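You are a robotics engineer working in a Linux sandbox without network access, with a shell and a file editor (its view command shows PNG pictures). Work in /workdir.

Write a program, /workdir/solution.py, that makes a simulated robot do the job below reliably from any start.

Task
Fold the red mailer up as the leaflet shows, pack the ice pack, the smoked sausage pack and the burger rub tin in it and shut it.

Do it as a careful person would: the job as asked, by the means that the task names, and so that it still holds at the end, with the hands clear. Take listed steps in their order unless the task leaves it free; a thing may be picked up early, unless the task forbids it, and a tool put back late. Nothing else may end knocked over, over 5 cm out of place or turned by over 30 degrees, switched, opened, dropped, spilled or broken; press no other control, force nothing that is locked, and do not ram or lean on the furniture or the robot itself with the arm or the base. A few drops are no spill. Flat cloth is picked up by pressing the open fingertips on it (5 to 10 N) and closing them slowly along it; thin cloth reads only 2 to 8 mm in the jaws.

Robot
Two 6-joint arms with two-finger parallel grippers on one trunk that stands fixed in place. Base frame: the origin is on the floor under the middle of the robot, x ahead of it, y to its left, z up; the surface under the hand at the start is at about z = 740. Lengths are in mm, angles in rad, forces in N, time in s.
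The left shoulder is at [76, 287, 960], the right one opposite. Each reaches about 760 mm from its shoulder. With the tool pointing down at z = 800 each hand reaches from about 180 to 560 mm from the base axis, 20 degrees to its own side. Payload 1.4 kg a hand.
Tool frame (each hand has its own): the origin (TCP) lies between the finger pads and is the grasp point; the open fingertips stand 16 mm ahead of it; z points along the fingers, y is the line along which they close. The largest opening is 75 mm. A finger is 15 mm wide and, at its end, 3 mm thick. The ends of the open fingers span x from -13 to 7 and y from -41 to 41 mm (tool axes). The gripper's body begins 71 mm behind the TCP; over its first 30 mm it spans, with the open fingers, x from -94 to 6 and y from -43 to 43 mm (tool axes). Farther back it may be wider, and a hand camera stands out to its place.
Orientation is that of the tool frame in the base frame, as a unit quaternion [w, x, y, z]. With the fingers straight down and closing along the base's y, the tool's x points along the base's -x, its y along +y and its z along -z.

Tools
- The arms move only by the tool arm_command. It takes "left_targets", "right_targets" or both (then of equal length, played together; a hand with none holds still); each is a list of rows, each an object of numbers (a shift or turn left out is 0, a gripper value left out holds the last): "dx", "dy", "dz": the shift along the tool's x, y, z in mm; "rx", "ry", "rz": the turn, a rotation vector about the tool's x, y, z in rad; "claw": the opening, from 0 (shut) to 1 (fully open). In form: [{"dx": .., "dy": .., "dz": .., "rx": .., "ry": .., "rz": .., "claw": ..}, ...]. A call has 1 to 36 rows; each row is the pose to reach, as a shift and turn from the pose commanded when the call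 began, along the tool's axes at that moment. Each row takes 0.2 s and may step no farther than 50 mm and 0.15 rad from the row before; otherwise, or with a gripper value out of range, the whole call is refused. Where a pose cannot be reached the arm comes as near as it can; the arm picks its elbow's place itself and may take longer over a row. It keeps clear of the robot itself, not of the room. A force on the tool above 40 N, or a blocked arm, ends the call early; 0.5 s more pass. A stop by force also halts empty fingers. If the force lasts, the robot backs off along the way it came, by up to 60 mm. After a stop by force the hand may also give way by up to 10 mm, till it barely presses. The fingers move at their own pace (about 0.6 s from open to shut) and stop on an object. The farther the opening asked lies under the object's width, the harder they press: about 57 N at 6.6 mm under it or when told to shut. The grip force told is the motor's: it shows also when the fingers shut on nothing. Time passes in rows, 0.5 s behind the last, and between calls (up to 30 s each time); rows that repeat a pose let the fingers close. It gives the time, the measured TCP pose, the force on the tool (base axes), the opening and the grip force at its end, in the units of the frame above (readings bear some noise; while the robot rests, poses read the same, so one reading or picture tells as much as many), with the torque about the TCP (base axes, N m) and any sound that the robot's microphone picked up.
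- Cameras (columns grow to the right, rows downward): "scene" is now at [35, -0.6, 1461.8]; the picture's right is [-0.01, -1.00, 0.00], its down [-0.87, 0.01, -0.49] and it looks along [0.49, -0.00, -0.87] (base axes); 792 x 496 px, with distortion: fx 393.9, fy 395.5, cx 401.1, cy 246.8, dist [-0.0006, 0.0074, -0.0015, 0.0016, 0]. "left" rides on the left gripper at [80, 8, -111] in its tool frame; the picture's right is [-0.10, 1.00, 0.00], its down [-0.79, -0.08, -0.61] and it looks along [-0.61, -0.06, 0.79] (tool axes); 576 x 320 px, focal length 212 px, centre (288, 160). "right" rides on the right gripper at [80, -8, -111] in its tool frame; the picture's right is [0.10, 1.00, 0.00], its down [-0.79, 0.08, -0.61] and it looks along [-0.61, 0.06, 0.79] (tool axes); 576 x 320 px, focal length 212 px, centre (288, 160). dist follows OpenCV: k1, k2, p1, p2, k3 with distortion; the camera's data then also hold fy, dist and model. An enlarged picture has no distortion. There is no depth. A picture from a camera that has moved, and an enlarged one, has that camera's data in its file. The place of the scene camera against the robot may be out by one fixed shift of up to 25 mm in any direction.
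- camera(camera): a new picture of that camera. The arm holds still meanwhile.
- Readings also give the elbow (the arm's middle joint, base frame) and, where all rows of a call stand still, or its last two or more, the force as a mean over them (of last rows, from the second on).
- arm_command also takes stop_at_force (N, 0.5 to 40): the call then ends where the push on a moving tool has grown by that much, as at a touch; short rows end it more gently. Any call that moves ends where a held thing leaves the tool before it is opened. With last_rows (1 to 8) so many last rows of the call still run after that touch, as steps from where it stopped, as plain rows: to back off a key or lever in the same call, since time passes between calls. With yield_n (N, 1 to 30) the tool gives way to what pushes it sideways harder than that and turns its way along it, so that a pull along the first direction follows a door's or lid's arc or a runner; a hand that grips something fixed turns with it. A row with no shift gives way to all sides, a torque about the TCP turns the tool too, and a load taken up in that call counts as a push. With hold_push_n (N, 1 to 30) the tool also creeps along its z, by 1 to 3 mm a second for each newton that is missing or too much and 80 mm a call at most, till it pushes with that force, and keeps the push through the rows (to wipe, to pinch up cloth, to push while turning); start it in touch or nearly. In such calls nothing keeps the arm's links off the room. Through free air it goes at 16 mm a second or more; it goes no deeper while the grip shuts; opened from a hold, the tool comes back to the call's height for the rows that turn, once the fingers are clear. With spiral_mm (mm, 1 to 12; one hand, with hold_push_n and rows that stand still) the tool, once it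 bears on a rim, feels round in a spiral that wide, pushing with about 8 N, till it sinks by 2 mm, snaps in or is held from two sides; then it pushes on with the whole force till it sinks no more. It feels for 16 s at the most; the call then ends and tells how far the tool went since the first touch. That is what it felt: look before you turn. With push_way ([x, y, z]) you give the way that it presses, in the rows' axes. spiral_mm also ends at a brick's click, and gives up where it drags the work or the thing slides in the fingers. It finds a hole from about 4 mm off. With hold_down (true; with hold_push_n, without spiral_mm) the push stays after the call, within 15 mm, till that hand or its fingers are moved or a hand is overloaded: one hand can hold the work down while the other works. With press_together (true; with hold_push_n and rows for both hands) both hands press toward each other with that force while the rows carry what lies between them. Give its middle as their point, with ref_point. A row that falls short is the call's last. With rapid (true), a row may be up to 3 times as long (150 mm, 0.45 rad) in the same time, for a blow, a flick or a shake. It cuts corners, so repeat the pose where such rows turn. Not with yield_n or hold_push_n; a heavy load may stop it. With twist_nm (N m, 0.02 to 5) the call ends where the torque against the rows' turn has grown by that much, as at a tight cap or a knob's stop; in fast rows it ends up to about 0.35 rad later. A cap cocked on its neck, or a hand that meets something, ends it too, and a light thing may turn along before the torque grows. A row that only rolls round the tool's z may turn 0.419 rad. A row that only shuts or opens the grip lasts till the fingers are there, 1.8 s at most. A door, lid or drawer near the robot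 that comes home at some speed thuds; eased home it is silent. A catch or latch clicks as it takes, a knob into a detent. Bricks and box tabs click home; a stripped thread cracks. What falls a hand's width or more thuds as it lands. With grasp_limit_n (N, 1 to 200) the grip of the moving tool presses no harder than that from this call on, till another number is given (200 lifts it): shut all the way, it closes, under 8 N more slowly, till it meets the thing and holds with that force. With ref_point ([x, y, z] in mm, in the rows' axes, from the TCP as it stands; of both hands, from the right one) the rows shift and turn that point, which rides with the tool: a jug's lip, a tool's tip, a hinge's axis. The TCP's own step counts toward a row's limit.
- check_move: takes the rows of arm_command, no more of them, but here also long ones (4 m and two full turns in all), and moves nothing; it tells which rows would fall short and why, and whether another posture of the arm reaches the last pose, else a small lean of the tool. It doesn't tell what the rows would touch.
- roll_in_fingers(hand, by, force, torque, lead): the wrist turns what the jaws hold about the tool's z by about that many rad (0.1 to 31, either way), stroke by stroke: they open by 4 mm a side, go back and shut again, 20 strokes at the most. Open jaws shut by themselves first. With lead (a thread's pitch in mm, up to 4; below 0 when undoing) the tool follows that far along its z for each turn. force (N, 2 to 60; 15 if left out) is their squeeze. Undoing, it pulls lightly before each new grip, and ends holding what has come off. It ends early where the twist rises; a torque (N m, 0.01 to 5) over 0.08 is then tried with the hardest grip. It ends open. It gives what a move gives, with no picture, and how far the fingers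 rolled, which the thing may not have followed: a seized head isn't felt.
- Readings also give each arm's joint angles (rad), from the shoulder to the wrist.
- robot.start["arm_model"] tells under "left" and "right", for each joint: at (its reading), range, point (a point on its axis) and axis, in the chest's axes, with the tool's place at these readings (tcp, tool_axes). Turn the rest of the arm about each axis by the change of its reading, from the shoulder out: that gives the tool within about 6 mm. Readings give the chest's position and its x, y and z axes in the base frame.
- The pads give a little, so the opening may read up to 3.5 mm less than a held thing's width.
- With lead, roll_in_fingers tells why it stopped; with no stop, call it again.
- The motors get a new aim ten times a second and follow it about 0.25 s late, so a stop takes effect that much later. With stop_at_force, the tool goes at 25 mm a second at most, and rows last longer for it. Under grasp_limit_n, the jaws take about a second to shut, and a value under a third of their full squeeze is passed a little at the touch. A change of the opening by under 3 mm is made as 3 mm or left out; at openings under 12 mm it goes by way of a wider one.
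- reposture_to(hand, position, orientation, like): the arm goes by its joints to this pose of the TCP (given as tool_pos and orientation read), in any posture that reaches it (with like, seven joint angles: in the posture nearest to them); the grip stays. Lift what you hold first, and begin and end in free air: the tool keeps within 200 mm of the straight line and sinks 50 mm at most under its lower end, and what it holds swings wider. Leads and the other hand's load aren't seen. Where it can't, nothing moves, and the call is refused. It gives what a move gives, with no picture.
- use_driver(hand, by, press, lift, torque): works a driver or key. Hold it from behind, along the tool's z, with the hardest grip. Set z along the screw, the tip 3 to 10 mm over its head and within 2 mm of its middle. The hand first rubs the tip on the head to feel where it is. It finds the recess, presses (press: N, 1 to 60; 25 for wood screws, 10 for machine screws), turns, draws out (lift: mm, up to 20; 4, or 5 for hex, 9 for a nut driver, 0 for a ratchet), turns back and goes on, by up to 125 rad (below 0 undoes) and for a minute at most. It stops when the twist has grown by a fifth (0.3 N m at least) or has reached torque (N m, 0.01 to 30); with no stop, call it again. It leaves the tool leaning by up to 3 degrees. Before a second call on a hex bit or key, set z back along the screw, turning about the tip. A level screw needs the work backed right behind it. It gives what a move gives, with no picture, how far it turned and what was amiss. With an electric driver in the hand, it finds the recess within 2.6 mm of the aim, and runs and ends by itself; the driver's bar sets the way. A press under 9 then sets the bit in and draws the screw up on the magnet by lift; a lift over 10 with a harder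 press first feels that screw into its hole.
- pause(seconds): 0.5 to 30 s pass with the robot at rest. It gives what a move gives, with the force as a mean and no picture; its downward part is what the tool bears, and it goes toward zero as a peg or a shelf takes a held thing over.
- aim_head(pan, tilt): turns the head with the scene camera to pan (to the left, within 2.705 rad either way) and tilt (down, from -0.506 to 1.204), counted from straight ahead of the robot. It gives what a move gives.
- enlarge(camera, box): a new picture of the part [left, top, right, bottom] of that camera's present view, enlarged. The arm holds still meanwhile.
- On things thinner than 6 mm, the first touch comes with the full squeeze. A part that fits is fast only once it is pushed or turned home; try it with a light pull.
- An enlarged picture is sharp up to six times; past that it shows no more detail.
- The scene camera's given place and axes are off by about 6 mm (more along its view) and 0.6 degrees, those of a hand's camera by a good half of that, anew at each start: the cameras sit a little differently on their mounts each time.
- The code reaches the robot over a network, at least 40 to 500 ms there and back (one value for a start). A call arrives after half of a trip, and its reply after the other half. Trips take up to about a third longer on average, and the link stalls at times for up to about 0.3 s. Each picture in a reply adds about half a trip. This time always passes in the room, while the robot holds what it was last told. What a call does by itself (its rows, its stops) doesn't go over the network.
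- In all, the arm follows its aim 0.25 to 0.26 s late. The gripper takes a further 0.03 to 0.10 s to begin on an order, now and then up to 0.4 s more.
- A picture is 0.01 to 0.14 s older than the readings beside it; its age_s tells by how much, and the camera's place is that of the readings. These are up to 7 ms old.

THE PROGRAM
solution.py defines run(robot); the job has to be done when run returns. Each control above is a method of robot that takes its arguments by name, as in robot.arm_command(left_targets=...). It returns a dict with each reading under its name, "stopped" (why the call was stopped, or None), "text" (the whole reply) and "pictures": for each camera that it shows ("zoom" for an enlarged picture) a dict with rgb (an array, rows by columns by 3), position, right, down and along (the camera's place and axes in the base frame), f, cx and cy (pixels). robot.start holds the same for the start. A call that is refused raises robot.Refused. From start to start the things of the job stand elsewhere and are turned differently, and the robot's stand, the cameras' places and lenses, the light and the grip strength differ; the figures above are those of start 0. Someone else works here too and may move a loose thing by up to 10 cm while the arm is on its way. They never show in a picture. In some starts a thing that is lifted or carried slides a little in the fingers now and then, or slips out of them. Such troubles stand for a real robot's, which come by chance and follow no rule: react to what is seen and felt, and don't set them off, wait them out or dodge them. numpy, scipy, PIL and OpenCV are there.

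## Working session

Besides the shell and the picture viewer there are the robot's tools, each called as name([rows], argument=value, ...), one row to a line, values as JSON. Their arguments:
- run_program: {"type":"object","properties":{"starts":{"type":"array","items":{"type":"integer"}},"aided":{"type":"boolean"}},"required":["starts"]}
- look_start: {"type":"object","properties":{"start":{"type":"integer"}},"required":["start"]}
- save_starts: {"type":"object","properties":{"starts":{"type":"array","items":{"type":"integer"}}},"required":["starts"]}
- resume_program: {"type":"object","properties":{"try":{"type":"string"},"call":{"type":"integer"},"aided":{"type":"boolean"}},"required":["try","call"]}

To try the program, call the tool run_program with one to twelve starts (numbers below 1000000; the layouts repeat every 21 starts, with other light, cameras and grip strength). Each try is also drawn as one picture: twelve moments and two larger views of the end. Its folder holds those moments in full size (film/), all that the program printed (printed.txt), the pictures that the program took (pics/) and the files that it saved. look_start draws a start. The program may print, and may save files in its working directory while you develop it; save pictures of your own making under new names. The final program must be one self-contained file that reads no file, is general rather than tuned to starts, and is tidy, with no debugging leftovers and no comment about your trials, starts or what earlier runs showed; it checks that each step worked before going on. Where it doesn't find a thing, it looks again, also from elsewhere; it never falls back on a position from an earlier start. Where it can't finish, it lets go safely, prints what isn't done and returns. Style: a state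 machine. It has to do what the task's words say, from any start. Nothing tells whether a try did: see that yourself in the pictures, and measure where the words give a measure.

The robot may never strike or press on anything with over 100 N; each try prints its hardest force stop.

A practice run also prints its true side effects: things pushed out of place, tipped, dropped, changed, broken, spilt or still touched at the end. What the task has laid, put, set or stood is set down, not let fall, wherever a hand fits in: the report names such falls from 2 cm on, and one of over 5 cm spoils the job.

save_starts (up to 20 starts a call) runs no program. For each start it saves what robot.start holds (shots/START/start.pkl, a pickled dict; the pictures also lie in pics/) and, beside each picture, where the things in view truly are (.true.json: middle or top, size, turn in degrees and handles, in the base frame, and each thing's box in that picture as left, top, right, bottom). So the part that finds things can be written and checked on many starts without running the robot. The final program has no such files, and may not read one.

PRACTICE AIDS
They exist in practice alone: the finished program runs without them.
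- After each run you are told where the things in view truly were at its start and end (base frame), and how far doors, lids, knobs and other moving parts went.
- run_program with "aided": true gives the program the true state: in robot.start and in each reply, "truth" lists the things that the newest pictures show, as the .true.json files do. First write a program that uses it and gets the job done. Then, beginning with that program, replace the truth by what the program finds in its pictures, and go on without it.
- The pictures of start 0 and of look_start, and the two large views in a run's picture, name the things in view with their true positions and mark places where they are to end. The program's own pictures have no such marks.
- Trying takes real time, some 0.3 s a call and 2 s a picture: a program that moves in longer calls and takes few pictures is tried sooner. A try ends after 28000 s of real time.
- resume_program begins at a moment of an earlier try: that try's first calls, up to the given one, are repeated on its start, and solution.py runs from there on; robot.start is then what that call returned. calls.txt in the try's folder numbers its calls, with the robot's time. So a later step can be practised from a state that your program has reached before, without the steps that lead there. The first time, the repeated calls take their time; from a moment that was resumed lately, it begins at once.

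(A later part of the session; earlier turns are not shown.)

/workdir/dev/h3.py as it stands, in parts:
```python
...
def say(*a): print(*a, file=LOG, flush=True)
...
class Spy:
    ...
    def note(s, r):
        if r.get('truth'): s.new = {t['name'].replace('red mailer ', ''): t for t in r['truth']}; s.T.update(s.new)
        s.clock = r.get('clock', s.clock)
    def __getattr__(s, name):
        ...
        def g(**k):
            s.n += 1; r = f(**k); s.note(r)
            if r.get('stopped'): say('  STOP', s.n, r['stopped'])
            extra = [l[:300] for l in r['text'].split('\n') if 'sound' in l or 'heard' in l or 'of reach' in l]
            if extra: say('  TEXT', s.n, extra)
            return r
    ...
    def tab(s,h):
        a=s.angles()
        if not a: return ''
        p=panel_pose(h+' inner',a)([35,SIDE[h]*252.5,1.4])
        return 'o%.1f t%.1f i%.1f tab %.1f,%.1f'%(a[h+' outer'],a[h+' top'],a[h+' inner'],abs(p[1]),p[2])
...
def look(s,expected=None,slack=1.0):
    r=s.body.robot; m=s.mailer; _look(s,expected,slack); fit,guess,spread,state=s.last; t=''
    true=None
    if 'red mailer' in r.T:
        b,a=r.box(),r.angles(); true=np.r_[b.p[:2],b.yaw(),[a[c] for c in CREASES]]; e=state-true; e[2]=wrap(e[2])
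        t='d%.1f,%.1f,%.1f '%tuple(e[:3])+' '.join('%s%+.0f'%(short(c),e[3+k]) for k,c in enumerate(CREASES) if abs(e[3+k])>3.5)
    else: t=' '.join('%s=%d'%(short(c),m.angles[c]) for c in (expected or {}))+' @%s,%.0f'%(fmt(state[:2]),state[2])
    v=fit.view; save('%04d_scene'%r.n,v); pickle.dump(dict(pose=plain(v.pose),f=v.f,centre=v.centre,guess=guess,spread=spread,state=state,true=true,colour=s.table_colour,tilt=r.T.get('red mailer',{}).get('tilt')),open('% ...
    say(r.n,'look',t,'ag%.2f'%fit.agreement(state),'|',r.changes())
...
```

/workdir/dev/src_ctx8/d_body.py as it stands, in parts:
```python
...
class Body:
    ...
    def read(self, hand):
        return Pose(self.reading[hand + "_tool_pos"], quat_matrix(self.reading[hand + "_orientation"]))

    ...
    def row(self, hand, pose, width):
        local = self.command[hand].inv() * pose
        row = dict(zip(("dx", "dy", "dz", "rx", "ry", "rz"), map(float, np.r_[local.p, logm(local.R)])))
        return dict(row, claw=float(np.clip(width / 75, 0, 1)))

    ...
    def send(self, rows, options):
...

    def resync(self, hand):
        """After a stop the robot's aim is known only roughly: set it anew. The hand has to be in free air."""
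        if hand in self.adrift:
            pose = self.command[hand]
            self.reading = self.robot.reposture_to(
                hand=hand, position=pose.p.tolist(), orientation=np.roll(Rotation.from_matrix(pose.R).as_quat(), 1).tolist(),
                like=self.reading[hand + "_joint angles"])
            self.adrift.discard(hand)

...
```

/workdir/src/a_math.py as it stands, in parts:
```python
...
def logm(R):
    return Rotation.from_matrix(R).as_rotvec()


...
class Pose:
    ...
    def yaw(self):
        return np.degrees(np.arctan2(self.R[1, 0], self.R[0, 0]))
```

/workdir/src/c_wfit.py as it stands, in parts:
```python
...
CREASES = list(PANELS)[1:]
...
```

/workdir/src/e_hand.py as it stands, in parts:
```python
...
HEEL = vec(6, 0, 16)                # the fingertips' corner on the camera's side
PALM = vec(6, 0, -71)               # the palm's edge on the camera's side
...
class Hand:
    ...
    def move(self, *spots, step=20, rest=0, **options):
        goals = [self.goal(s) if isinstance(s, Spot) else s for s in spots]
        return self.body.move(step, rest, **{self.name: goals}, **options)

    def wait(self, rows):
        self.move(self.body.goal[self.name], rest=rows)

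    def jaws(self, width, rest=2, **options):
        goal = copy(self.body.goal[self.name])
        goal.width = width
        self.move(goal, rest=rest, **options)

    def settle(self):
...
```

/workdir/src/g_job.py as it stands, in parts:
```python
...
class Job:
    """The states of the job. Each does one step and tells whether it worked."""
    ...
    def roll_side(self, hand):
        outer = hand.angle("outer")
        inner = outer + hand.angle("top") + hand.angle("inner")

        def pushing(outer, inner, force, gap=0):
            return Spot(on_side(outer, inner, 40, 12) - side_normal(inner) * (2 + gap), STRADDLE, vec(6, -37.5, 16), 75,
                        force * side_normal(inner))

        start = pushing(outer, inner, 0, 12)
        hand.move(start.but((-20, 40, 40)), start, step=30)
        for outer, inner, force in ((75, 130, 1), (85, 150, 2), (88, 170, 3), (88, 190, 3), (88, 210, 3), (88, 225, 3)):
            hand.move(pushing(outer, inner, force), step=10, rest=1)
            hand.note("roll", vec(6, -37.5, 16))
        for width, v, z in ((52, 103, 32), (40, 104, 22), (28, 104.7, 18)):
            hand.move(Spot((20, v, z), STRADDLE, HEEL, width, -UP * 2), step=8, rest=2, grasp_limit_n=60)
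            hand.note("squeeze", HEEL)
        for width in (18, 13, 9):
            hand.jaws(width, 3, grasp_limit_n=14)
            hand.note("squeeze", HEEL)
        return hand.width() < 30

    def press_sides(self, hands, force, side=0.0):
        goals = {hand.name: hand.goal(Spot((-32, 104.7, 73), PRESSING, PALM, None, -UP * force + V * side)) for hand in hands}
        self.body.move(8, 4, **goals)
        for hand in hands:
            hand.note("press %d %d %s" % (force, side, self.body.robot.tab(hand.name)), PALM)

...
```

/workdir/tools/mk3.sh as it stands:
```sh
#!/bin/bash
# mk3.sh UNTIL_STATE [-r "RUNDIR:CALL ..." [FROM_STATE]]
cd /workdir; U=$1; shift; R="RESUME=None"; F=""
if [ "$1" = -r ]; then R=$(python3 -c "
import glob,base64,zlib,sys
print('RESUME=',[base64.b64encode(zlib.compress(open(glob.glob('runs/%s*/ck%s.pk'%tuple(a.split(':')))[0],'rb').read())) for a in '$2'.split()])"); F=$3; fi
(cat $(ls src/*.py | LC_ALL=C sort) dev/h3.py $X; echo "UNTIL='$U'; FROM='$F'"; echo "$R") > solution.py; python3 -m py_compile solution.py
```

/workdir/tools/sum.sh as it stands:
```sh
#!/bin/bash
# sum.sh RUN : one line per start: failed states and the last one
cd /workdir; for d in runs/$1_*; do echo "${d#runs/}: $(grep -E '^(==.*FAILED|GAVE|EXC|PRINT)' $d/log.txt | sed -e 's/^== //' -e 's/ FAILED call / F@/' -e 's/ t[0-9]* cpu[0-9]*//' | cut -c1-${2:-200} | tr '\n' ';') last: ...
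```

```bash
cd /workdir; for s in 14 5 13; do echo "#### $s"; awk '/== raise_side right/{p=1} /== leave_sides/{p=0} p' runs/058_start$s/log.txt | grep -E "press|squeeze|STOP|TEXT|^==" | sed -e 's/stopped in row//' -e 's/the held thing left the tool.*/LEFT/' | cut -c1-150 | awk -v s=$s 's!=14 || /== raise_side left/{q=1} q'; done
```

```text
#### 14
== raise_side left ok call 561 t550 cpu0
577 l squeeze at 28,92,39 err 8,-11,7 F 0,-0,1 w52/0 | Louter=86 Ltop=9 Linner=124
579 l squeeze at 25,95,27 err 5,-9,5 F 2,-1,2 w40/0 | Louter=90 Linner=137
  STOP 581  3 (left hand): LEFT
583 l squeeze at 27,96,28 err -1,-0,-1 F -1,-0,-0 w27/5 | Ltop=18
585 l squeeze at 26,98,27 err -1,2,-1 F 1,1,-0 w22/8 | Ltop=26 Linner=134
587 l squeeze at 26,99,27 err -1,3,-2 F 1,1,1 w19/9 | Ltop=33 Linner=131
589 l squeeze at 26,100,26 err -2,4,-2 F -0,0,0 w16/9 | Ltop=40 Linner=128
== roll_side left ok call 589 t574 cpu0
  STOP 591  7 (left hand): LEFT
593 l press 4 0 o90.4 t58.4 i120.5 tab 101.0,3.6 at -35,104,80 err -1,0,-1 F -0,-1,1 w10/5 | Ltop=58 Linner=120 @389,0,2,2 t0
  STOP 595  6 (left hand): LEFT
597 l press 14 0 o90.4 t60.9 i118.8 tab 101.8,3.3 at -35,105,80 err -2,0,-1 F 0,0,0 w9/3 | Ltop=61
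599 l press 22 0 o90.2 t64.6 i115.2 tab 101.7,2.9 at -38,108,74 err -6,4,1 F -4,-0,26 w9/3 | Ltop=65 Linner=115
601 l press 26 0 o90.0 t69.5 i110.5 tab 101.7,2.4 at -40,109,72 err -8,4,-1 F -1,-2,27 w9/3 | Ltop=70 Linner=110
603 l press 30 0 o89.9 t72.6 i107.5 tab 101.7,2.1 at -40,110,71 err -8,5,-2 F -3,-2,28 w9/4 | Ltop=73 Linner=108
605 l press 30 0 o89.8 t75.1 i105.1 tab 101.8,1.8 at -40,110,71 err -8,5,-2 F -3,-2,29 w9/4 | Ltop=75 Linner=105
607 l press 30 0 o89.8 t76.7 i103.5 tab 101.7,1.6 at -40,110,70 err -8,5,-3 F -3,-2,29 w9/3 | Ltop=77
  TEXT 609 ['heard: click, click']
609 l press 20 0 o89.7 t80.2 i100.1 tab 101.8,1.2 at -36,106,75 err -4,2,2 F -4,-0,24 w10/5 | Ltop=80 Linner=100
== lock_side left ok call 609 t593 cpu0
== lock_both ok call 609 t593 cpu0
#### 5
== raise_side right ok call 476 t598 cpu1
492 r squeeze at 32,88,48 err 12,-15,16 F -1,-0,3 w52/1 | Rinner=112
494 r squeeze at 31,93,34 err 11,-11,12 F 1,-1,2 w40/0 | RFear=96 Router=89 Rtop=8 Rinner=132
496 r squeeze at 30,96,32 err 10,-8,14 F -1,-0,5 w28/1 | RFear=90 Rtop=10 Rinner=141
498 r squeeze at 30,97,32 err 10,-7,14 F -2,1,6 w25/8 | Rtop=15 Rinner=139
500 r squeeze at 30,97,32 err 10,-7,14 F -1,1,6 w24/9 | Rtop=18 Rinner=137
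502 r squeeze at 30,98,32 err 10,-6,14 F -1,1,6 w22/9 | Rtop=22
== roll_side right ok call 502 t626 cpu0
504 r press 4 0 o90.4 t31.7 i132.2 tab 85.3,8.4 at -29,100,84 err 3,-4,11 F -5,1,11 w19/9 | Rtop=32 Rinner=132 @387,1,1,4 t0
506 r press 14 0 o90.5 t42.8 i127.9 tab 92.3,5.8 at -30,102,79 err 2,-3,6 F -3,-0,14 w15/11 | Rtop=43 Rinner=128
508 r press 22 0 o90.5 t50.8 i125.0 tab 97.7,4.5 at -31,103,77 err 1,-1,4 F -3,-0,23 w11/7 | Rtop=51 Rinner=125
  STOP 510  1 (right hand): LEFT
512 r press 26 0 o90.4 t56.7 i122.6 tab 101.6,3.7 at -28,102,80 err -2,1,-2 F 2,-0,1 w9/20 | Rtop=57 Rinner=123 @389,2,2,4 t0
  STOP 514  1 (right hand): LEFT
516 r press 30 0 o90.5 t56.0 i123.4 tab 101.7,3.8 at -27,103,81 err -0,2,-1 F 0,-1,-1 w8/54 | LFear=87 @391,2,2,3 t1
518 r press 30 0 o90.4 t57.6 i121.9 tab 101.8,3.7 at -34,105,72 err -2,0,-1 F -2,1,25 w8/55 | 
520 r press 30 0 o90.4 t57.8 i121.7 tab 101.7,3.6 at -33,105,71 err -1,1,-2 F -2,1,28 w8/55 | 
522 r press 20 0 o90.4 t57.9 i121.6 tab 101.7,3.6 at -29,103,77 err 3,-1,4 F -2,-1,19 w8/55 | 
== lock_side right ok call 522 t650 cpu0
== unclamp left ok call 534 t661 cpu0
== raise_side left ok call 563 t696 cpu1
579 l squeeze at 31,92,46 err 11,-11,14 F -0,1,5 w52/0 | LFear=96 Louter=85 Ltop=8 Linner=117
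581 l squeeze at 26,97,29 err 6,-7,7 F 1,-2,3 w40/0 | LFear=90 Louter=90 Linner=137
  STOP 583  3 (left hand): LEFT
585 l squeeze at 27,97,28 err -1,-0,-1 F -0,-0,-1 w28/5 | Ltop=15 Linner=139
587 l squeeze at 27,99,28 err -1,2,-1 F -1,1,0 w23/10 | Ltop=23 Linner=136
589 l squeeze at 27,100,28 err -1,3,-1 F 0,-1,0 w20/9 | Ltop=30 Linner=133
591 l squeeze at 26,101,28 err -1,4,-1 F -1,1,1 w17/10 | Ltop=36 Linner=130
== roll_side left ok call 591 t728 cpu0
593 l press 4 0 o90.5 t48.7 i125.4 tab 95.9,4.8 at -33,104,81 err -1,-0,8 F -5,1,10 w12/8 | Ltop=49 Linner=125 @395,1,1,2 t0
595 l press 14 0 o90.4 t59.3 i119.7 tab 101.0,3.5 at -33,106,77 err -1,2,4 F -6,2,20 w9/3 | Ltop=59 Linner=120
597 l press 22 0 o89.7 t79.4 i100.9 tab 101.8,1.3 at -35,108,72 err -3,3,-1 F -4,1,26 w10/3 | Ltop=79 Linner=101
599 l press 26 0 o89.7 t80.2 i100.1 tab 101.8,1.2 at -37,110,69 err -5,5,-4 F -1,-1,26 w10/3 | 
601 l press 30 0 o89.7 t80.5 i99.8 tab 101.8,1.2 at -37,112,69 err -5,7,-4 F 0,-2,28 w10/4 | 
603 l press 30 0 o89.7 t80.7 i99.6 tab 101.8,1.1 at -37,111,69 err -5,7,-4 F 0,-1,29 w10/3 | Ltop=81
605 l press 30 0 o89.7 t80.9 i99.4 tab 101.7,1.1 at -37,111,69 err -5,7,-4 F -0,-1,29 w10/3 | Linner=99
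607 l press 20 0 o89.7 t81.1 i99.2 tab 101.7,1.1 at -34,107,74 err -2,3,1 F -3,-1,21 w10/3 | 
== lock_side left ok call 607 t747 cpu0
609 l press 4 0 o89.7 t81.1 i99.2 tab 101.7,1.1 at -32,105,76 err -0,1,3 F -0,-1,5 w10/2 | 
609 r press 4 0 o90.4 t59.8 i119.8 tab 101.7,3.4 at -31,105,79 err 1,0,6 F -4,1,6 w8/55 | 
611 l press 20 0 o89.7 t81.1 i99.2 tab 101.7,1.1 at -35,109,73 err -3,5,0 F 0,-2,20 w9/3 | 
611 r press 20 0 o90.4 t59.8 i119.8 tab 101.7,3.4 at -34,106,76 err -2,1,3 F -4,1,23 w8/55 | 
613 l press 30 0 o89.7 t81.2 i99.1 tab 101.7,1.1 at -36,112,69 err -4,7,-4 F 2,-2,26 w9/3 | 
613 r press 30 0 o90.4 t59.9 i119.8 tab 101.9,3.4 at -37,108,71 err -5,3,-2 F -6,1,30 w8/55 | 
615 l press 30 0 o89.7 t81.3 i99.0 tab 101.7,1.1 at -37,112,69 err -5,7,-4 F 1,-2,26 w9/2 | 
615 r press 30 0 o90.4 t59.9 i119.8 tab 101.9,3.4 at -37,108,71 err -5,3,-2 F -4,1,30 w8/54 | 
617 l press 4 2 o89.7 t81.3 i99.0 tab 101.7,1.1 at -31,106,76 err 1,2,3 F -1,-3,6 w9/2 | @397,1,1,2 t0
617 r press 4 2 o90.4 t59.9 i119.7 tab 101.7,3.4 at -30,105,79 err 2,1,6 F -5,0,9 w8/54 | 
619 l press 20 2 o89.7 t81.3 i99.0 tab 101.7,1.1 at -33,109,74 err -1,4,1 F 0,0,19 w10/3 | 
619 r press 20 2 o90.4 t59.8 i119.8 tab 101.7,3.4 at -33,106,76 err -1,1,3 F -4,1,22 w8/55 | 
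621 l press 30 2 o89.7 t82.9 i97.4 tab 101.7,0.9 at -35,113,69 err -3,8,-4 F -1,-0,25 w10/3 | Ltop=83 Linner=97
621 r press 30 2 o90.4 t59.9 i119.7 tab 101.7,3.4 at -37,108,71 err -5,3,-2 F -3,-1,31 w8/55 | 
623 l press 30 2 o89.7 t83.7 i96.7 tab 101.8,0.8 at -35,113,69 err -3,8,-4 F -0,-1,26 w9/2 | 
623 r press 30 2 o90.4 t59.9 i119.7 tab 101.7,3.4 at -37,108,71 err -5,4,-2 F -3,-0,31 w8/55 | 
625 l press 4 -2 o89.8 t84.1 i96.3 tab 101.8,0.7 at -33,103,76 err -1,-1,3 F -2,3,6 w10/4 | 
625 r press 4 -2 o90.4 t60.0 i119.6 tab 101.7,3.4 at -31,103,79 err 1,-2,6 F -7,4,11 w8/55 | 
627 l press 20 -2 o89.8 t84.1 i96.3 tab 101.8,0.7 at -34,106,74 err -2,1,1 F -1,2,20 w10/2 | 
627 r press 20 -2 o90.4 t60.0 i119.7 tab 101.8,3.4 at -33,105,76 err -1,-0,3 F -3,2,22 w8/55 | 
629 l press 30 -2 o89.8 t86.5 i93.9 tab 101.8,0.4 at -37,110,68 err -5,5,-5 F -0,1,26 w10/3 | Ltop=86 Linner=94
629 r press 30 -2 o90.4 t60.0 i119.6 tab 101.7,3.4 at -37,107,71 err -5,2,-2 F -5,3,30 w8/55 | 
631 l press 30 -2 o89.8 t87.5 i92.9 tab 101.8,0.3 at -37,110,68 err -5,5,-5 F -1,2,26 w10/3 | Ltop=88
631 r press 30 -2 o90.4 t60.0 i119.6 tab 101.7,3.4 at -37,106,71 err -5,2,-2 F -4,3,31 w8/55 | 
633 l press 4 4 o89.6 t88.3 i92.1 tab 101.8,0.3 at -31,107,75 err 1,2,2 F -0,-3,6 w9/3 | Linner=92
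633 r press 4 4 o90.4 t60.1 i119.5 tab 101.7,3.4 at -30,106,79 err 2,1,6 F -5,-0,11 w8/55 | 
635 l press 20 4 o89.6 t88.3 i92.1 tab 101.8,0.3 at -34,111,72 err -2,7,-1 F -1,-3,19 w9/2 | 
635 r press 20 4 o90.4 t60.0 i119.6 tab 101.7,3.4 at -34,108,75 err -2,3,2 F -2,-3,21 w8/55 | 
637 l press 30 4 o89.6 t88.4 i92.0 tab 101.8,0.2 at -35,114,68 err -3,9,-5 F 1,-3,26 w9/3 | 
637 r press 30 4 o90.4 t60.0 i119.6 tab 101.7,3.4 at -36,108,71 err -4,4,-2 F 1,-5,27 w8/55 | 
639 l press 30 4 o89.6 t88.8 i91.6 tab 101.8,0.2 at -35,114,68 err -3,9,-5 F 1,-3,26 w9/3 | 
639 r press 30 4 o90.4 t60.0 i119.6 tab 101.7,3.4 at -36,108,71 err -4,4,-2 F 0,-4,27 w8/55 | 
641 l press 4 -4 o89.8 t89.0 i91.4 tab 101.8,0.1 at -32,103,75 err -0,-2,2 F -3,3,6 w10/3 | 
641 r press 4 -4 o90.4 t60.0 i119.6 tab 101.7,3.4 at -30,102,79 err 2,-2,6 F -4,6,9 w8/55 | 
643 l press 20 -4 o90.0 t89.0 i91.4 tab 101.8,0.1 at -32,106,74 err -0,1,1 F -1,3,20 w10/3 | 
643 r press 20 -4 o90.4 t60.0 i119.6 tab 101.7,3.4 at -32,103,77 err -0,-2,4 F -5,5,24 w8/55 | 
645 l press 30 -4 o90.1 t89.3 i91.0 tab 101.7,0.1 at -36,109,69 err -4,5,-4 F 2,1,26 w10/2 | 
645 r press 30 -4 o90.4 t60.0 i119.6 tab 101.7,3.4 at -36,105,71 err -4,1,-2 F -1,2,28 w8/55 | 
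647 l press 30 -4 o90.1 t89.5 i90.9 tab 101.8,0.1 at -36,109,69 err -4,5,-4 F 1,3,26 w10/3 | Ltop=90
647 r press 30 -4 o90.4 t60.0 i119.6 tab 101.7,3.4 at -36,106,71 err -4,1,-2 F -3,2,29 w8/55 | 
== lock_both ok call 647 t800 cpu0
#### 13
== raise_side right ok call 401 t439 cpu1
417 r squeeze at 37,87,54 err 17,-16,22 F 2,-2,3 w52/0 | Rinner=105
419 r squeeze at 38,91,42 err 18,-13,20 F 1,-1,5 w40/0 | Router=90 Rtop=8 Rinner=124
421 r squeeze at 36,95,35 err 16,-9,17 F 1,-1,3 w28/1 | RFear=94 RBear=93 Rtop=12 Rinner=137
423 r squeeze at 36,97,34 err 16,-8,16 F -0,1,5 w23/10 | RFear=90 RBear=90 Rtop=17
425 r squeeze at 36,97,34 err 16,-7,16 F 0,0,6 w22/11 | Rtop=20
427 r squeeze at 35,97,34 err 15,-8,16 F 2,-0,5 w21/14 | Rtop=22
== roll_side right ok call 427 t461 cpu0
429 r press 4 0 o90.4 t32.3 i131.9 tab 85.6,8.3 at -27,101,85 err 5,-4,12 F -5,1,10 w18/9 | Rtop=32 Rinner=132
431 r press 14 0 o90.5 t42.3 i127.9 tab 91.7,6.0 at -28,101,78 err 4,-4,5 F -1,-0,12 w15/9 | Rtop=42 Rinner=128
433 r press 22 0 o90.5 t48.5 i125.7 tab 96.0,4.8 at -30,103,75 err 2,-2,2 F -2,-1,20 w12/9 | Rtop=48 Rinner=126
  STOP 435  3 (right hand): LEFT
437 r press 26 0 o90.4 t55.7 i122.0 tab 99.7,3.9 at -26,102,80 err -3,0,-2 F -1,-0,1 w10/5 | Rtop=56 Rinner=122 @388,1,2,2 t0
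439 r press 30 0 o90.4 t58.9 i120.0 tab 100.9,3.5 at -33,103,70 err -1,-2,-3 F 4,-4,21 w9/2 | Rtop=59 Rinner=120
441 r press 30 0 o90.4 t59.7 i119.4 tab 101.1,3.4 at -34,103,69 err -2,-1,-4 F 3,-3,23 w9/2 | 
443 r press 30 0 o90.3 t60.1 i119.2 tab 101.4,3.4 at -34,103,69 err -2,-1,-4 F 3,-3,23 w9/2 | 
445 r press 20 0 o90.3 t60.4 i118.8 tab 101.2,3.4 at -32,102,74 err 0,-2,1 F 0,0,20 w9/2 | 
== lock_side right ok call 445 t480 cpu0
== unclamp left ok call 457 t489 cpu0
  TEXT 473 ['heard: click, click']
== raise_side left ok call 490 t522 cpu1
506 l squeeze at 28,92,39 err 8,-11,7 F 0,0,3 w52/1 | LFear=91 Louter=86 Linner=122
508 l squeeze at 25,97,27 err 5,-7,5 F 1,-1,1 w41/0 | Louter=90 Linner=138
  STOP 510  3 (left hand): LEFT
512 l squeeze at 27,97,28 err -0,-0,-0 F -1,-0,1 w27/4 | Ltop=18
514 l squeeze at 27,99,27 err -1,2,-1 F -1,2,0 w21/8 | Ltop=30 Linner=132
516 l squeeze at 26,100,27 err -1,3,-1 F -2,3,2 w17/8 | Ltop=38 Linner=129
518 l squeeze at 26,102,26 err -1,5,-2 F -0,0,0 w15/9 | Ltop=44 Linner=127
== roll_side left ok call 518 t547 cpu0
  STOP 520  6 (left hand): LEFT
522 l press 4 0 o90.4 t57.4 i122.1 tab 101.8,3.7 at -35,106,81 err -1,0,-1 F 0,-2,0 w8/57 | Ltop=57 Linner=122 @388,1,2,3 t0
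524 l press 14 0 o90.4 t58.0 i121.5 tab 101.7,3.6 at -36,106,78 err -4,1,5 F -6,3,22 w8/57 | 
526 l press 22 0 o90.4 t58.4 i121.2 tab 101.8,3.6 at -39,108,74 err -7,3,1 F -3,1,27 w8/58 | 
528 l press 26 0 o90.4 t58.6 i121.0 tab 101.8,3.6 at -41,109,72 err -9,4,-1 F -4,1,31 w8/58 | Ltop=59
530 l press 30 0 o90.4 t58.8 i120.8 tab 101.8,3.5 at -41,109,71 err -9,4,-2 F -4,1,34 w8/58 | 
532 l press 30 0 o90.4 t58.9 i120.7 tab 101.8,3.5 at -41,109,71 err -9,4,-2 F -4,2,35 w8/58 | 
534 l press 30 0 o90.4 t59.0 i120.6 tab 101.8,3.5 at -41,109,71 err -9,4,-2 F -3,1,34 w8/57 | 
536 l press 20 0 o90.4 t59.1 i120.5 tab 101.8,3.5 at -38,107,75 err -6,2,2 F -5,1,28 w8/58 | Linner=120
== lock_side left ok call 536 t565 cpu0
538 l press 4 0 o90.4 t59.2 i120.4 tab 101.8,3.5 at -35,106,79 err -3,1,6 F -5,4,14 w8/58 | 
538 r press 4 0 o89.7 t83.3 i97.0 tab 101.7,0.8 at -28,103,76 err 4,-2,3 F 2,-1,7 w10/3 | 
540 l press 20 0 o90.4 t59.3 i120.3 tab 101.8,3.5 at -38,107,74 err -6,2,1 F -4,3,27 w8/57 | 
540 r press 20 0 o89.7 t83.3 i97.0 tab 101.7,0.8 at -32,103,71 err -0,-2,-2 F 2,-1,16 w10/3 | 
542 l press 30 0 o90.4 t59.4 i120.2 tab 101.8,3.5 at -41,109,72 err -9,4,-1 F -5,3,35 w8/58 | 
542 r press 30 0 o89.7 t83.3 i97.0 tab 101.7,0.8 at -35,103,67 err -3,-2,-6 F 4,-2,22 w10/3 | 
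544 l press 30 0 o90.4 t59.4 i120.2 tab 101.8,3.5 at -41,109,72 err -9,4,-1 F -5,4,36 w8/58 | 
544 r press 30 0 o89.7 t83.4 i97.0 tab 101.8,0.8 at -35,103,66 err -3,-2,-7 F 3,-1,23 w10/3 | 
546 l press 4 2 o90.4 t59.6 i120.0 tab 101.7,3.4 at -34,106,79 err -2,2,6 F -4,2,17 w8/58 | 
546 r press 4 2 o89.7 t83.4 i96.9 tab 101.7,0.8 at -27,104,76 err 5,-0,3 F 2,-0,5 w10/3 | 
548 l press 20 2 o90.4 t59.5 i120.1 tab 101.8,3.5 at -38,108,73 err -6,4,0 F -5,-1,27 w8/57 | 
548 r press 20 2 o89.7 t83.4 i96.9 tab 101.7,0.8 at -32,105,71 err 0,1,-2 F 3,-3,16 w10/3 | 
550 l press 30 2 o90.4 t59.6 i120.0 tab 101.7,3.4 at -41,109,71 err -9,4,-2 F -4,-0,34 w8/58 | 
550 r press 30 2 o89.7 t83.4 i96.9 tab 101.7,0.8 at -35,104,66 err -3,-1,-7 F 4,-2,23 w10/3 | 
552 l press 30 2 o90.4 t59.7 i119.9 tab 101.7,3.4 at -41,109,71 err -9,4,-2 F -4,-0,36 w8/58 | Rtop=84
552 r press 30 2 o89.7 t83.5 i96.9 tab 101.8,0.8 at -35,104,66 err -3,-1,-7 F 5,-3,24 w10/2 | 
554 l press 4 -2 o90.4 t59.8 i119.8 tab 101.7,3.4 at -35,105,79 err -3,-0,6 F -6,4,15 w8/58 | 
554 r press 4 -2 o89.8 t83.5 i96.8 tab 101.7,0.8 at -28,102,76 err 4,-2,3 F -0,3,8 w10/2 | 
556 l press 20 -2 o90.4 t59.8 i119.8 tab 101.7,3.4 at -37,105,76 err -5,-0,3 F -4,3,27 w8/58 | 
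556 r press 20 -2 o89.7 t83.5 i96.8 tab 101.7,0.8 at -32,103,72 err -0,-2,-1 F 3,1,18 w10/3 | 
558 l press 30 -2 o90.4 t60.0 i119.6 tab 101.7,3.4 at -40,108,72 err -8,3,-1 F -7,5,36 w8/58 | 
558 r press 30 -2 o89.7 t83.5 i96.8 tab 101.7,0.8 at -34,103,67 err -2,-2,-6 F 4,-1,24 w10/3 | 
560 l press 30 -2 o90.4 t60.1 i119.5 tab 101.7,3.4 at -40,108,72 err -8,3,-1 F -6,4,36 w8/57 | 
560 r press 30 -2 o89.7 t83.6 i96.8 tab 101.8,0.8 at -34,103,67 err -2,-2,-6 F 4,-0,24 w10/3 | 
562 l press 4 4 o90.4 t60.1 i119.5 tab 101.7,3.4 at -34,107,79 err -2,2,6 F -5,0,14 w8/58 | Rinner=96
562 r press 4 4 o89.7 t83.9 i96.4 tab 101.7,0.8 at -27,105,76 err 5,0,3 F 0,-1,8 w10/2 | 
564 l press 20 4 o90.4 t60.1 i119.5 tab 101.7,3.4 at -39,109,73 err -7,5,0 F -4,-2,27 w8/58 | 
564 r press 20 4 o89.7 t83.9 i96.4 tab 101.7,0.8 at -32,106,71 err 0,1,-2 F 5,-3,18 w10/3 | 
566 l press 30 4 o90.4 t60.2 i119.5 tab 101.8,3.4 at -40,110,71 err -8,5,-2 F -2,-3,32 w8/58 | 
566 r press 30 4 o89.7 t84.1 i96.3 tab 101.8,0.7 at -35,106,66 err -3,1,-7 F 6,-5,23 w9/2 | 
568 l press 30 4 o90.4 t60.2 i119.4 tab 101.7,3.4 at -40,110,71 err -8,5,-2 F -3,-2,33 w8/58 | 
568 r press 30 4 o89.6 t84.2 i96.2 tab 101.8,0.7 at -35,106,66 err -3,1,-7 F 5,-5,24 w9/2 | 
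570 l press 4 -4 o90.4 t60.3 i119.3 tab 101.7,3.4 at -35,103,80 err -3,-1,7 F -5,7,14 w8/58 | 
570 r press 4 -4 o89.8 t84.2 i96.1 tab 101.7,0.7 at -28,102,77 err 4,-3,4 F 1,4,5 w10/4 | 
572 l press 20 -4 o90.4 t60.3 i119.3 tab 101.7,3.4 at -37,104,77 err -5,-1,4 F -4,7,28 w8/58 | 
572 r press 20 -4 o89.9 t84.2 i96.1 tab 101.7,0.7 at -31,101,73 err 1,-3,-0 F 2,2,18 w10/3 | 
574 l press 30 -4 o90.4 t60.4 i119.3 tab 101.8,3.4 at -40,107,72 err -8,2,-1 F -4,5,34 w8/58 | 
574 r press 30 -4 o89.7 t85.2 i95.2 tab 101.8,0.6 at -34,103,69 err -2,-2,-4 F 3,1,24 w10/3 | 
576 l press 30 -4 o90.4 t60.4 i119.2 tab 101.7,3.4 at -40,107,72 err -8,2,-1 F -4,5,34 w8/58 | 
576 r press 30 -4 o89.7 t85.3 i95.1 tab 101.8,0.6 at -34,103,68 err -2,-2,-5 F 1,1,25 w10/3 | 
== lock_both ok call 576 t610 cpu0
  TEXT 591 ["right hand out of reach, approached as far as the arm can: row 1 (row 1: the arm can't take that pose from this posture; short by 0.0 mm 
```

```bash
cd /workdir; for s in 3 5 13 14 18; do echo "#### $s"; grep -n -B1 -A1 "heard" runs/058_start$s/log.txt | cut -c1-150; done; for s in 3 18; do echo "### $s"; awk '/== roll_side right/{p=1} /== lock_side left/{p=0} p' runs/058_start$s/log.txt | grep -E "press|STOP" | sed -E -e 's/stopped in row.*/LEFT/' -e 's/ tab.* F / F /' -e 's/\|.*//' | tr '\n' ';' | cut -c1-1200; echo; done; sed -n 595,600p runs/058_start5/calls.txt | cut -c1-200
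```

```text
#### 3
208-687 r press 4 -2 o90.4 t60.4 i119.3 tab 101.8,3.4 at -36,104,79 err -4,-0,6 F -8,3,16 w8/54 | 
209:  TEXT 689 ['heard: click, click']
210-689 l press 20 -2 o89.7 t80.1 i100.2 tab 101.8,1.2 at -34,103,75 err -2,-1,2 F -2,-0,23 w9/7 | 
#### 5
#### 13
131-471 l bent at -10,175,50 err -3,3,-3 F 1,2,0 w2/29 | Ltop=12 Linner=80 Rtop=77 Rinner=103 @386,1,2,3 t0
132:  TEXT 473 ['heard: click, click']
133-473 l sweep 45 lag 4.2 f 1.4 at -14,141,94 err -2,3,-3 F 0,2,-2 w2/30 | LFear=83 Louter=47 Ltop=7 Linner=62 Rtop=80 Rinner=100
#### 14
148-550 l swung at -8,86,117 err -1,-2,-1 F -2,3,0 w2/29 | Rtop=79 Rinner=101
149:  TEXT 552 ['heard: click, click']
150-561 look d0.4,-0.8,-0.5 RFear+5 Router+4 ag1.00 | front=87 back=87 Louter=49 Ltop=1 Linner=44
--
174-607 l press 30 0 o89.8 t76.7 i103.5 tab 101.7,1.6 at -40,110,70 err -8,5,-3 F -3,-2,29 w9/3 | Ltop=77
175:  TEXT 609 ['heard: click, click']
176-609 l press 20 0 o89.7 t80.2 i100.1 tab 101.8,1.2 at -36,106,75 err -4,2,2 F -4,-0,24 w10/5 | Ltop=80 Linner=100
#### 18
175-673 l press 30 0 o89.7 t78.6 i101.7 tab 101.8,1.4 at -35,107,71 err -3,3,-2 F -1,-3,28 w9/4 | Ltop=79 Linner=102
176:  TEXT 675 ['heard: click, click']
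177-675 l press 30 0 o89.7 t80.2 i100.1 tab 101.8,1.2 at -35,107,71 err -3,3,-2 F -1,-2,28 w9/4 | Linner=100
### 3
568 r press 4 0 o90.4 t55.3 i122.6 F -2,3,11 w11/11 ;570 r press 14 0 o90.4 t58.9 i120.7 F -4,4,19 w10/28 ;  STOP 572 LEFT;574 r press 22 0 o90.4 t59.1 i120.5 F -1,1,3 w8/56 ;576 r press 26 0 o90.4 t59.2 i120.3 F -3,6,30 w8/56 ;578 r press 30 0 o90.4 t59.4 i120.2 F -3,4,33 w8/56 ;580 r press 30 0 o90.4 t59.5 i120.1 F -3,4,33 w8/56 ;582 r press 30 0 o90.4 t59.6 i120.0 F -3,4,33 w8/57 ;584 r press 20 0 o90.4 t59.6 i120.0 F -2,4,25 w8/56 ;653 l press 4 0 o90.4 t54.7 i123.1 F -4,1,12 w10/11 ;  STOP 655 LEFT;657 l press 14 0 o90.4 t59.8 i119.8 F 0,1,2 w9/6 ;659 l press 22 0 o90.2 t63.2 i116.5 F -3,-1,27 w9/6 ;661 l press 26 0 o90.2 t64.6 i115.3 F -1,-1,28 w9/6 ;663 l press 30 0 o90.1 t66.0 i113.9 F -1,-1,29 w9/6 ;665 l press 30 0 o90.1 t67.2 i112.7 F -2,-2,29 w9/6 ;667 l press 30 0 o90.0 t68.3 i111.7 F -1,-3,29 w9/6 ;669 l press 20 0 o89.9 t70.7 i109.3 F -3,-1,25 w9/7 ;

### 18
  STOP 574 LEFT;576 r press 4 0 o90.4 t56.9 i122.6 F 0,0,1 w8/54 ;578 r press 14 0 o90.4 t57.9 i121.6 F -3,1,23 w8/55 ;580 r press 22 0 o90.4 t58.4 i121.1 F -2,1,30 w8/54 ;582 r press 26 0 o90.4 t58.8 i120.8 F -3,2,34 w8/55 ;584 r press 30 0 o90.4 t59.0 i120.6 F -2,2,36 w8/55 ;586 r press 30 0 o90.4 t59.2 i120.4 F -3,2,38 w8/54 ;588 r press 30 0 o90.4 t59.3 i120.2 F -3,2,38 w8/54 ;590 r press 20 0 o90.4 t59.5 i120.1 F -3,2,29 w8/54 ;  STOP 653 LEFT;663 l press 4 0 o90.5 t53.5 i124.0 F -1,0,7 w10/14 ;665 l press 14 0 o90.4 t58.5 i120.4 F -3,-1,17 w9/4 ;  STOP 667 LEFT;  STOP 669 LEFT;669 l press 22 0 o90.4 t60.9 i118.7 F -0,-0,-0 w9/3 ;671 l press 26 0 o90.0 t69.7 i110.4 F -1,-1,26 w9/3 ;673 l press 30 0 o89.7 t78.6 i101.7 F -1,-3,28 w9/4 ;675 l press 30 0 o89.7 t80.2 i100.1 F -1,-2,28 w9/4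 ;677 l press 20 0 o89.7 t80.3 i100.0 F -0,0,21 w9/4 ;

595 733.2 s arm_command
596 733.6 s check_move
597 735.6 s arm_command
598 736.0 s check_move
599 737.8 s arm_command
600 738.2 s check_move
```

```bash
cd /workdir
python3 - <<'E'
s=open('src/g_job.py').read()
s=s.replace('''step=8, rest=2, grasp_limit_n=60)
            hand.note("squeeze", HEEL)
        for width in (18, 13, 9):
            hand.jaws(width, 3, grasp_limit_n=14)
            hand.note("squeeze", HEEL)
''','''step=8, rest=2, grasp_limit_n=200)
            hand.note("squeeze", HEEL)
        hand.jaws(21, 3)
        hand.note("squeeze", HEEL)
''')
open('src/g_job.py','w').write(s)
s=open('dev/h3.py').read()
s=s.replace("true=np.r_[b.p[:2],b.yaw(),[a[c] for c in CREASES]]","true=np.r_[b.p[:2],b.yaw(),[a.get(c,0) for c in CREASES]]")
s=s.replace("        if not a: return ''\n","        if h+' inner' not in a: return ''\n")
s=s.replace("say('  STOP', s.n, r['stopped'])","say('  STOP', s.n, r['stopped'].replace('stopped in row','').replace('the held thing left the tool; the commanded pose is now the measured one','LEFT'))")
s=s.replace("if extra: say('  TEXT', s.n, extra)","if extra: say('  TEXT', s.n, ' '.join(extra)[:160])")
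open('dev/h3.py','w').write(s)
E
cat > dev/x1.py <<'E'
def lock_side(s,hand):
    def n(t): hand.note(t+' '+s.body.robot.tab(hand.name),PALM)
    s.press_sides([hand],8)
    for w in (16,13,10): hand.jaws(w,3); n('jaws')
    for f in (16,24,30,34): s.press_sides([hand],f)
    for k in range(2): hand.wait(10); n('wait')
    hand.jaws(14,3); n('open')
    for k in range(3): hand.wait(10); n('wait')
    hand.jaws(24,3); n('open')
    for k in range(3): hand.wait(10); n('wait')
    return True
Job.lock_side=lock_side
E
X=dev/x1.py tools/mk3.sh "unclamp left" -r "058_start13:401 058_start3:$(grep '== raise_side right' runs/058_start3/log.txt | awk '{print $6}')"; grep -h '== raise_side right' runs/058_start{3,5,18}/log.txt
```

```text
== raise_side right ok call 538 t509 cpu0
== raise_side right ok call 476 t598 cpu1
== raise_side right ok call 544 t610 cpu1
```

resume_program(try="runs/058_start13", call=401, aided=true)

```text
start 13: the program ran to its end; ended at 510 s after 68 calls; force stops 0; side effects: order box left back ear is still touched; order box right side is still touched; order box right inner is still touched; order box left front ear is still touched; order box right roll is still touched; picture: runs/059_start13/film.png
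truly, at the start (base frame, mm): red mailer middle [410.0, -80.0, 741.0], turned -82.0 degrees; ice pack middle [637.0, -331.0, 749.0], turned -68.0 degrees; red mailer inside top [414.0, -79.0, 743.0], turned -82.0 degrees; smoked sausage pack middle [450.0, 380.0, 749.0], turned -35.0 degrees; burger rub tin middle [344.0, -413.0, 749.0], turned -50.0 degrees; red mailer right front ear middle [331.0, -227.0, 741.0], turned to -0.0 degrees (shut 90.0, open 0.0); red mailer right outer wall middle [430.0, -221.0, 741.0], turned to 0.0 degrees (shut 90.0, open 0.0); red mailer right wall top middle [435.0, -258.0, 741.0], turned to 0.0 degrees (shut 90.0, open 0.0); red mailer front wall middle [311.0, -94.0, 741.0], turned to 0.0 degrees (shut 90.0, open 0.0); red mailer right inner wall middle [440.0, -294.0, 741.0], turned to 0.0 degrees (shut 90.0, open 0.0); red mailer left front ear middle [293.0, 40.0, 741.0], turned to -0.0 degrees (shut 90.0, open 0.0); red mailer left outer wall middle [390.0, 61.0, 741.0], turned to 0.0 degrees (shut 90.0, open 0.0); red mailer left wall top middle [384.0, 98.0, 741.0], turned to 0.0 degrees (shut 90.0, open 0.0); red mailer left inner wall middle [379.0, 135.0, 741.0], turned to 0.0 degrees (shut 90.0, open 0.0); red mailer right back ear middle [527.0, -199.0, 741.0], turned to 0.0 degrees (shut 90.0, open 0.0); red mailer back wall middle [510.0, -66.0, 741.0], turned to -0.0 degrees (shut 90.0, open 0.0)
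truly, at the end (base frame, mm): red mailer middle [398.0, -2.0, 742.0], turned -88.0 degrees; ice pack middle [637.0, -331.0, 749.0], turned -68.0 degrees; red mailer inside top [401.0, -2.0, 744.0], turned -88.0 degrees; smoked sausage pack middle [450.0, 380.0, 749.0], turned -35.0 degrees; burger rub tin middle [344.0, -413.0, 749.0], turned -50.0 degrees; red mailer right back ear middle [437.0, -106.0, 775.0], turned to 89.7 degrees (shut 90.0, open 0.0); red mailer left back ear middle [429.0, 105.0, 775.0], turned to 87.9 degrees (shut 90.0, open 0.0); red mailer right inner wall middle [401.0, -95.0, 781.0], turned to 102.6 degrees (shut 90.0, open 0.0); red mailer right outer wall middle [402.0, -110.0, 776.0], turned to 90.1 degrees (shut 90.0, open 0.0); red mailer right wall top middle [401.0, -107.0, 812.0], turned to 60.7 degrees (shut 90.0, open 0.0); red mailer left outer wall middle [392.0, 140.0, 742.0], turned to 0.4 degrees (shut 90.0, open 0.0); red mailer left front ear middle [357.0, 102.0, 774.0], turned to 88.2 degrees (shut 90.0, open 0.0); red mailer right front ear middle [366.0, -108.0, 774.0], turned to 89.9 degrees (shut 90.0, open 0.0); red mailer left wall top middle [390.0, 178.0, 742.0], turned to -0.3 degrees (shut 90.0, open 0.0); red mailer back wall middle [463.0, 1.0, 777.0], turned to 90.9 degrees (shut 90.0, open 0.0); red mailer right lid wing middle [468.0, -122.0, 877.0], turned to -2.6 degrees (shut 90.0, open 0.0)
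truly, parts that move: red mailer right front ear turns from 90 (shut) to 0 (open) degrees: -0 at the start, -0 to 170.4 on the way, 89.9 at the end; red mailer right outer wall turns from 90 (shut) to 0 (open) degrees: 0 at the start, 0 to 90.4 on the way, 90.1 at the end; red mailer right wall top turns from 90 (shut) to 0 (open) degrees: 0 at the start, -1.1 to 69.8 on the way, 60.7 at the end; red mailer front wall turns from 90 (shut) to 0 (open) degrees: 0 at the start, 0 to 114.2 on the way, 92 at the end; red mailer right inner wall turns from 90 (shut) to 0 (open) degrees: 0 at the start, 0 to 138.3 on the way, 102.6 at the end; red mailer left front ear turns from 90 (shut) to 0 (open) degrees: -0 at the start, -0 to 171.2 on the way, 88.2 at the end; red mailer left outer wall turns from 90 (shut) to 0 (open) degrees: 0 at the start, 0 to 0.8 on the way, 0.4 at the end; red mailer left wall top turns from 90 (shut) to 0 (open) degrees: 0 at the start, -0.3 to 1.5 on the way, -0.3 at the end
```

```bash
cd /workdir; cut -c1-140 $(ls -d runs/* | tail -1)/log.txt | sed 's/|.*//' | tail -n +5
```

```text
413 r roll at 16,68,63 err 4,-1,8 F -1,-1,5 w75/0 
415 r roll at 25,67,61 err 13,-8,16 F 0,-1,5 w75/0 
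417 r squeeze at 35,87,53 err 15,-16,21 F -2,-0,6 w52/1 
419 r squeeze at 36,91,39 err 16,-13,17 F 1,-2,4 w40/1 
421 r squeeze at 34,96,32 err 14,-9,14 F -1,1,4 w28/1 
  STOP 423  3 (right hand): LEFT
425 r squeeze at 34,98,33 err -1,-0,-0 F -1,0,1 w21/2 
== roll_side right ok call 425 t459 cpu0
427 r press 8 0 o90.4 t32.2 i131.0 tab 84.4,8.6 at -30,101,80 err 2,-4,7 F -1,-1,11 w21/3 
  STOP 429  3 (right hand): LEFT
431 r jaws o90.4 t44.3 i126.3 tab 92.0,5.8 at -28,102,82 err -2,1,-1 F 1,-1,-0 w15/4 
433 r jaws o90.4 t47.9 i125.2 tab 94.7,5.0 at -29,103,81 err -2,1,-1 F 0,1,1 w13/6 
  STOP 435  3 (right hand): LEFT
437 r jaws o90.4 t55.2 i122.2 tab 99.4,3.9 at -28,104,82 err -0,-0,-0 F 0,-0,0 w10/4 
  STOP 439  5 (right hand): LEFT
441 r press 16 0 o90.4 t58.5 i119.9 tab 100.4,3.6 at -28,104,80 err -2,0,-1 F -0,0,1 w10/2 
443 r press 24 0 o90.1 t65.7 i113.5 tab 100.9,2.8 at -34,104,72 err -2,-1,-1 F -0,-1,23 w10/0 
445 r press 30 0 o90.0 t67.7 i111.8 tab 101.2,2.6 at -36,104,68 err -4,-1,-5 F 1,-1,23 w10/0 
447 r press 34 0 o90.0 t68.5 i110.9 tab 101.1,2.5 at -37,103,67 err -5,-1,-6 F 5,-3,26 w10/0 
449 r wait o89.9 t69.4 i110.0 tab 101.0,2.4 at -37,104,67 err -5,-1,-6 F 3,-2,27 w10/1 
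451 r wait o89.9 t69.8 i109.6 tab 101.0,2.4 at -36,104,67 err -4,-1,-6 F 2,-2,27 w10/1 
453 r open o89.8 t69.6 i109.1 tab 100.2,2.5 at -36,103,67 err -4,-2,-6 F 3,-2,27 w14/0 
455 r wait o89.8 t69.6 i109.0 tab 100.0,2.5 at -36,103,67 err -4,-2,-6 F 2,-2,28 w14/0 
457 r wait o89.8 t69.6 i108.9 tab 99.9,2.5 at -36,103,67 err -4,-2,-6 F 3,-2,26 w14/0 
459 r wait o89.8 t69.7 i108.8 tab 99.9,2.4 at -36,103,67 err -4,-2,-6 F 2,-2,27 w14/0 
  STOP 461  4 (right hand): the arm was blocked; the commanded pose is now the measured one
463 r open o90.1 t60.7 i102.6 tab 82.2,6.3 at -27,98,79 err -0,-0,-0 F -2,2,4 w24/1 
465 r wait o90.1 t60.7 i102.6 tab 82.2,6.3 at -27,98,79 err -0,-0,-0 F -2,2,5 w24/1 
467 r wait o90.1 t60.7 i102.6 tab 82.2,6.3 at -27,98,79 err 0,-1,-0 F -3,2,6 w24/1 
469 r wait o90.1 t60.7 i102.6 tab 82.2,6.3 at -27,98,79 err 0,-1,-0 F -2,1,4 w24/1 
== lock_side right ok call 469 t510 cpu0
```

```bash
cd /workdir; python3 - <<'E'
s=open('src/d_body.py').read()
s=s.replace('''    def resync(self, hand):''','''    def stay(self, hand, width, rows, options):
        """Hold a hand still for some rows, with its jaws going to that opening."""
        goal = copy(self.goal[hand])
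        goal.width = width
        return self.send({hand: [(self.command[hand], self.posture[hand], goal)] * rows}, options)

    def resync(self, hand):''')
s=s.replace('''map(float, np.r_[local.p, logm(local.R)])))''','''np.r_[local.p, logm(local.R)].round(6).tolist()))''')
open('src/d_body.py','w').write(s)
s=open('src/e_hand.py').read()
s=s.replace('''        self.move(self.body.goal[self.name], rest=rows)

    def jaws(self, width, rest=2, **options):
        goal = copy(self.body.goal[self.name])
        goal.width = width
        self.move(goal, rest=rest, **options)
''','''        self.jaws(self.body.goal[self.name].width, rows)

    def jaws(self, width, rest=2, **options):
        self.body.stay(self.name, width, rest + 1, options)
''')
open('src/e_hand.py','w').write(s)
E
cat > dev/x1.py <<'E'
def lock_side(s,hand):
    def n(t): hand.note(t+' '+s.body.robot.tab(hand.name),PALM)
    s.press_sides([hand],8)
    for w in (16,12.4,9.2): hand.jaws(w,3); n('jaws')
    for f in (16,24,30,30): s.press_sides([hand],f)
    for k in range(8):
        if s.body.clicks<2: hand.wait(14); n('wait')
    return True
Job.lock_side=lock_side
E
X=dev/x1.py tools/mk3.sh "unclamp left" -r "058_start13:401"
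```

```text
(no output)
```

resume_program(try="runs/058_start13", call=401, aided=true)

```text
start 13: the program ran to its end; ended at 488 s after 50 calls; force stops 1, the hardest at 40 N; side effects: order box left back ear is still touched; order box right side is still touched; order box right inner is still touched; order box left front ear is still touched; order box right roll is still touched; picture: runs/060_start13/film.png
truly, at the start (base frame, mm): red mailer middle [410.0, -80.0, 741.0], turned -82.0 degrees; ice pack middle [637.0, -331.0, 749.0], turned -68.0 degrees; red mailer inside top [414.0, -79.0, 743.0], turned -82.0 degrees; smoked sausage pack middle [450.0, 380.0, 749.0], turned -35.0 degrees; burger rub tin middle [344.0, -413.0, 749.0], turned -50.0 degrees; red mailer right front ear middle [331.0, -227.0, 741.0], turned to -0.0 degrees (shut 90.0, open 0.0); red mailer right outer wall middle [430.0, -221.0, 741.0], turned to 0.0 degrees (shut 90.0, open 0.0); red mailer right wall top middle [435.0, -258.0, 741.0], turned to 0.0 degrees (shut 90.0, open 0.0); red mailer front wall middle [311.0, -94.0, 741.0], turned to 0.0 degrees (shut 90.0, open 0.0); red mailer right inner wall middle [440.0, -294.0, 741.0], turned to 0.0 degrees (shut 90.0, open 0.0); red mailer left front ear middle [293.0, 40.0, 741.0], turned to -0.0 degrees (shut 90.0, open 0.0); red mailer left outer wall middle [390.0, 61.0, 741.0], turned to 0.0 degrees (shut 90.0, open 0.0); red mailer left wall top middle [384.0, 98.0, 741.0], turned to 0.0 degrees (shut 90.0, open 0.0); red mailer left inner wall middle [379.0, 135.0, 741.0], turned to 0.0 degrees (shut 90.0, open 0.0); red mailer right back ear middle [527.0, -199.0, 741.0], turned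 to 0.0 degrees (shut 90.0, open 0.0); red mailer back wall middle [510.0, -66.0, 741.0], turned to -0.0 degrees (shut 90.0, open 0.0)
truly, at the end (base frame, mm): red mailer middle [395.0, -2.0, 742.0], turned -87.0 degrees; ice pack middle [637.0, -331.0, 749.0], turned -68.0 degrees; red mailer inside top [399.0, -2.0, 743.0], turned -87.0 degrees; smoked sausage pack middle [450.0, 380.0, 749.0], turned -35.0 degrees; burger rub tin middle [344.0, -413.0, 749.0], turned -50.0 degrees; red mailer right back ear middle [436.0, -106.0, 774.0], turned to 89.6 degrees (shut 90.0, open 0.0); red mailer left back ear middle [426.0, 106.0, 774.0], turned to 87.3 degrees (shut 90.0, open 0.0); red mailer right inner wall middle [400.0, -104.0, 777.0], turned to 100.1 degrees (shut 90.0, open 0.0); red mailer right outer wall middle [400.0, -111.0, 776.0], turned to 89.7 degrees (shut 90.0, open 0.0); red mailer right wall top middle [400.0, -107.0, 810.0], turned to 80.2 degrees (shut 90.0, open 0.0); red mailer left outer wall middle [389.0, 140.0, 742.0], turned to 0.5 degrees (shut 90.0, open 0.0); red mailer left front ear middle [354.0, 103.0, 774.0], turned to 86.6 degrees (shut 90.0, open 0.0); red mailer right front ear middle [364.0, -109.0, 774.0], turned to 89.6 degrees (shut 90.0, open 0.0); red mailer left wall top middle [387.0, 177.0, 742.0], turned to -0.3 degrees (shut 90.0, open 0.0); red mailer right lid wing middle [468.0, -122.0, 876.0], turned to -2.6 degrees (shut 90.0, open 0.0); red mailer left inner wall middle [385.0, 212.0, 754.0], turned to 20.6 degrees (shut 90.0, open 0.0)
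truly, parts that move: red mailer right front ear turns from 90 (shut) to 0 (open) degrees: -0 at the start, -0 to 97.4 on the way, 89.6 at the end; red mailer right outer wall turns from 90 (shut) to 0 (open) degrees: 0 at the start, 0 to 90.4 on the way, 89.7 at the end; red mailer right wall top turns from 90 (shut) to 0 (open) degrees: 0 at the start, 0 to 80.2 on the way, 80.2 at the end; red mailer front wall turns from 90 (shut) to 0 (open) degrees: 0 at the start, 0 to 92 on the way, 92 at the end; red mailer right inner wall turns from 90 (shut) to 0 (open) degrees: 0 at the start, 0 to 137.6 on the way, 100.1 at the end; red mailer left front ear turns from 90 (shut) to 0 (open) degrees: -0 at the start, -0 to 88.8 on the way, 86.6 at the end; red mailer left outer wall turns from 90 (shut) to 0 (open) degrees: 0 at the start, 0 to 0.6 on the way, 0.5 at the end; red mailer left wall top turns from 90 (shut) to 0 (open) degrees: 0 at the start, -0.3 to 0 on the way, -0.3 at the end
```

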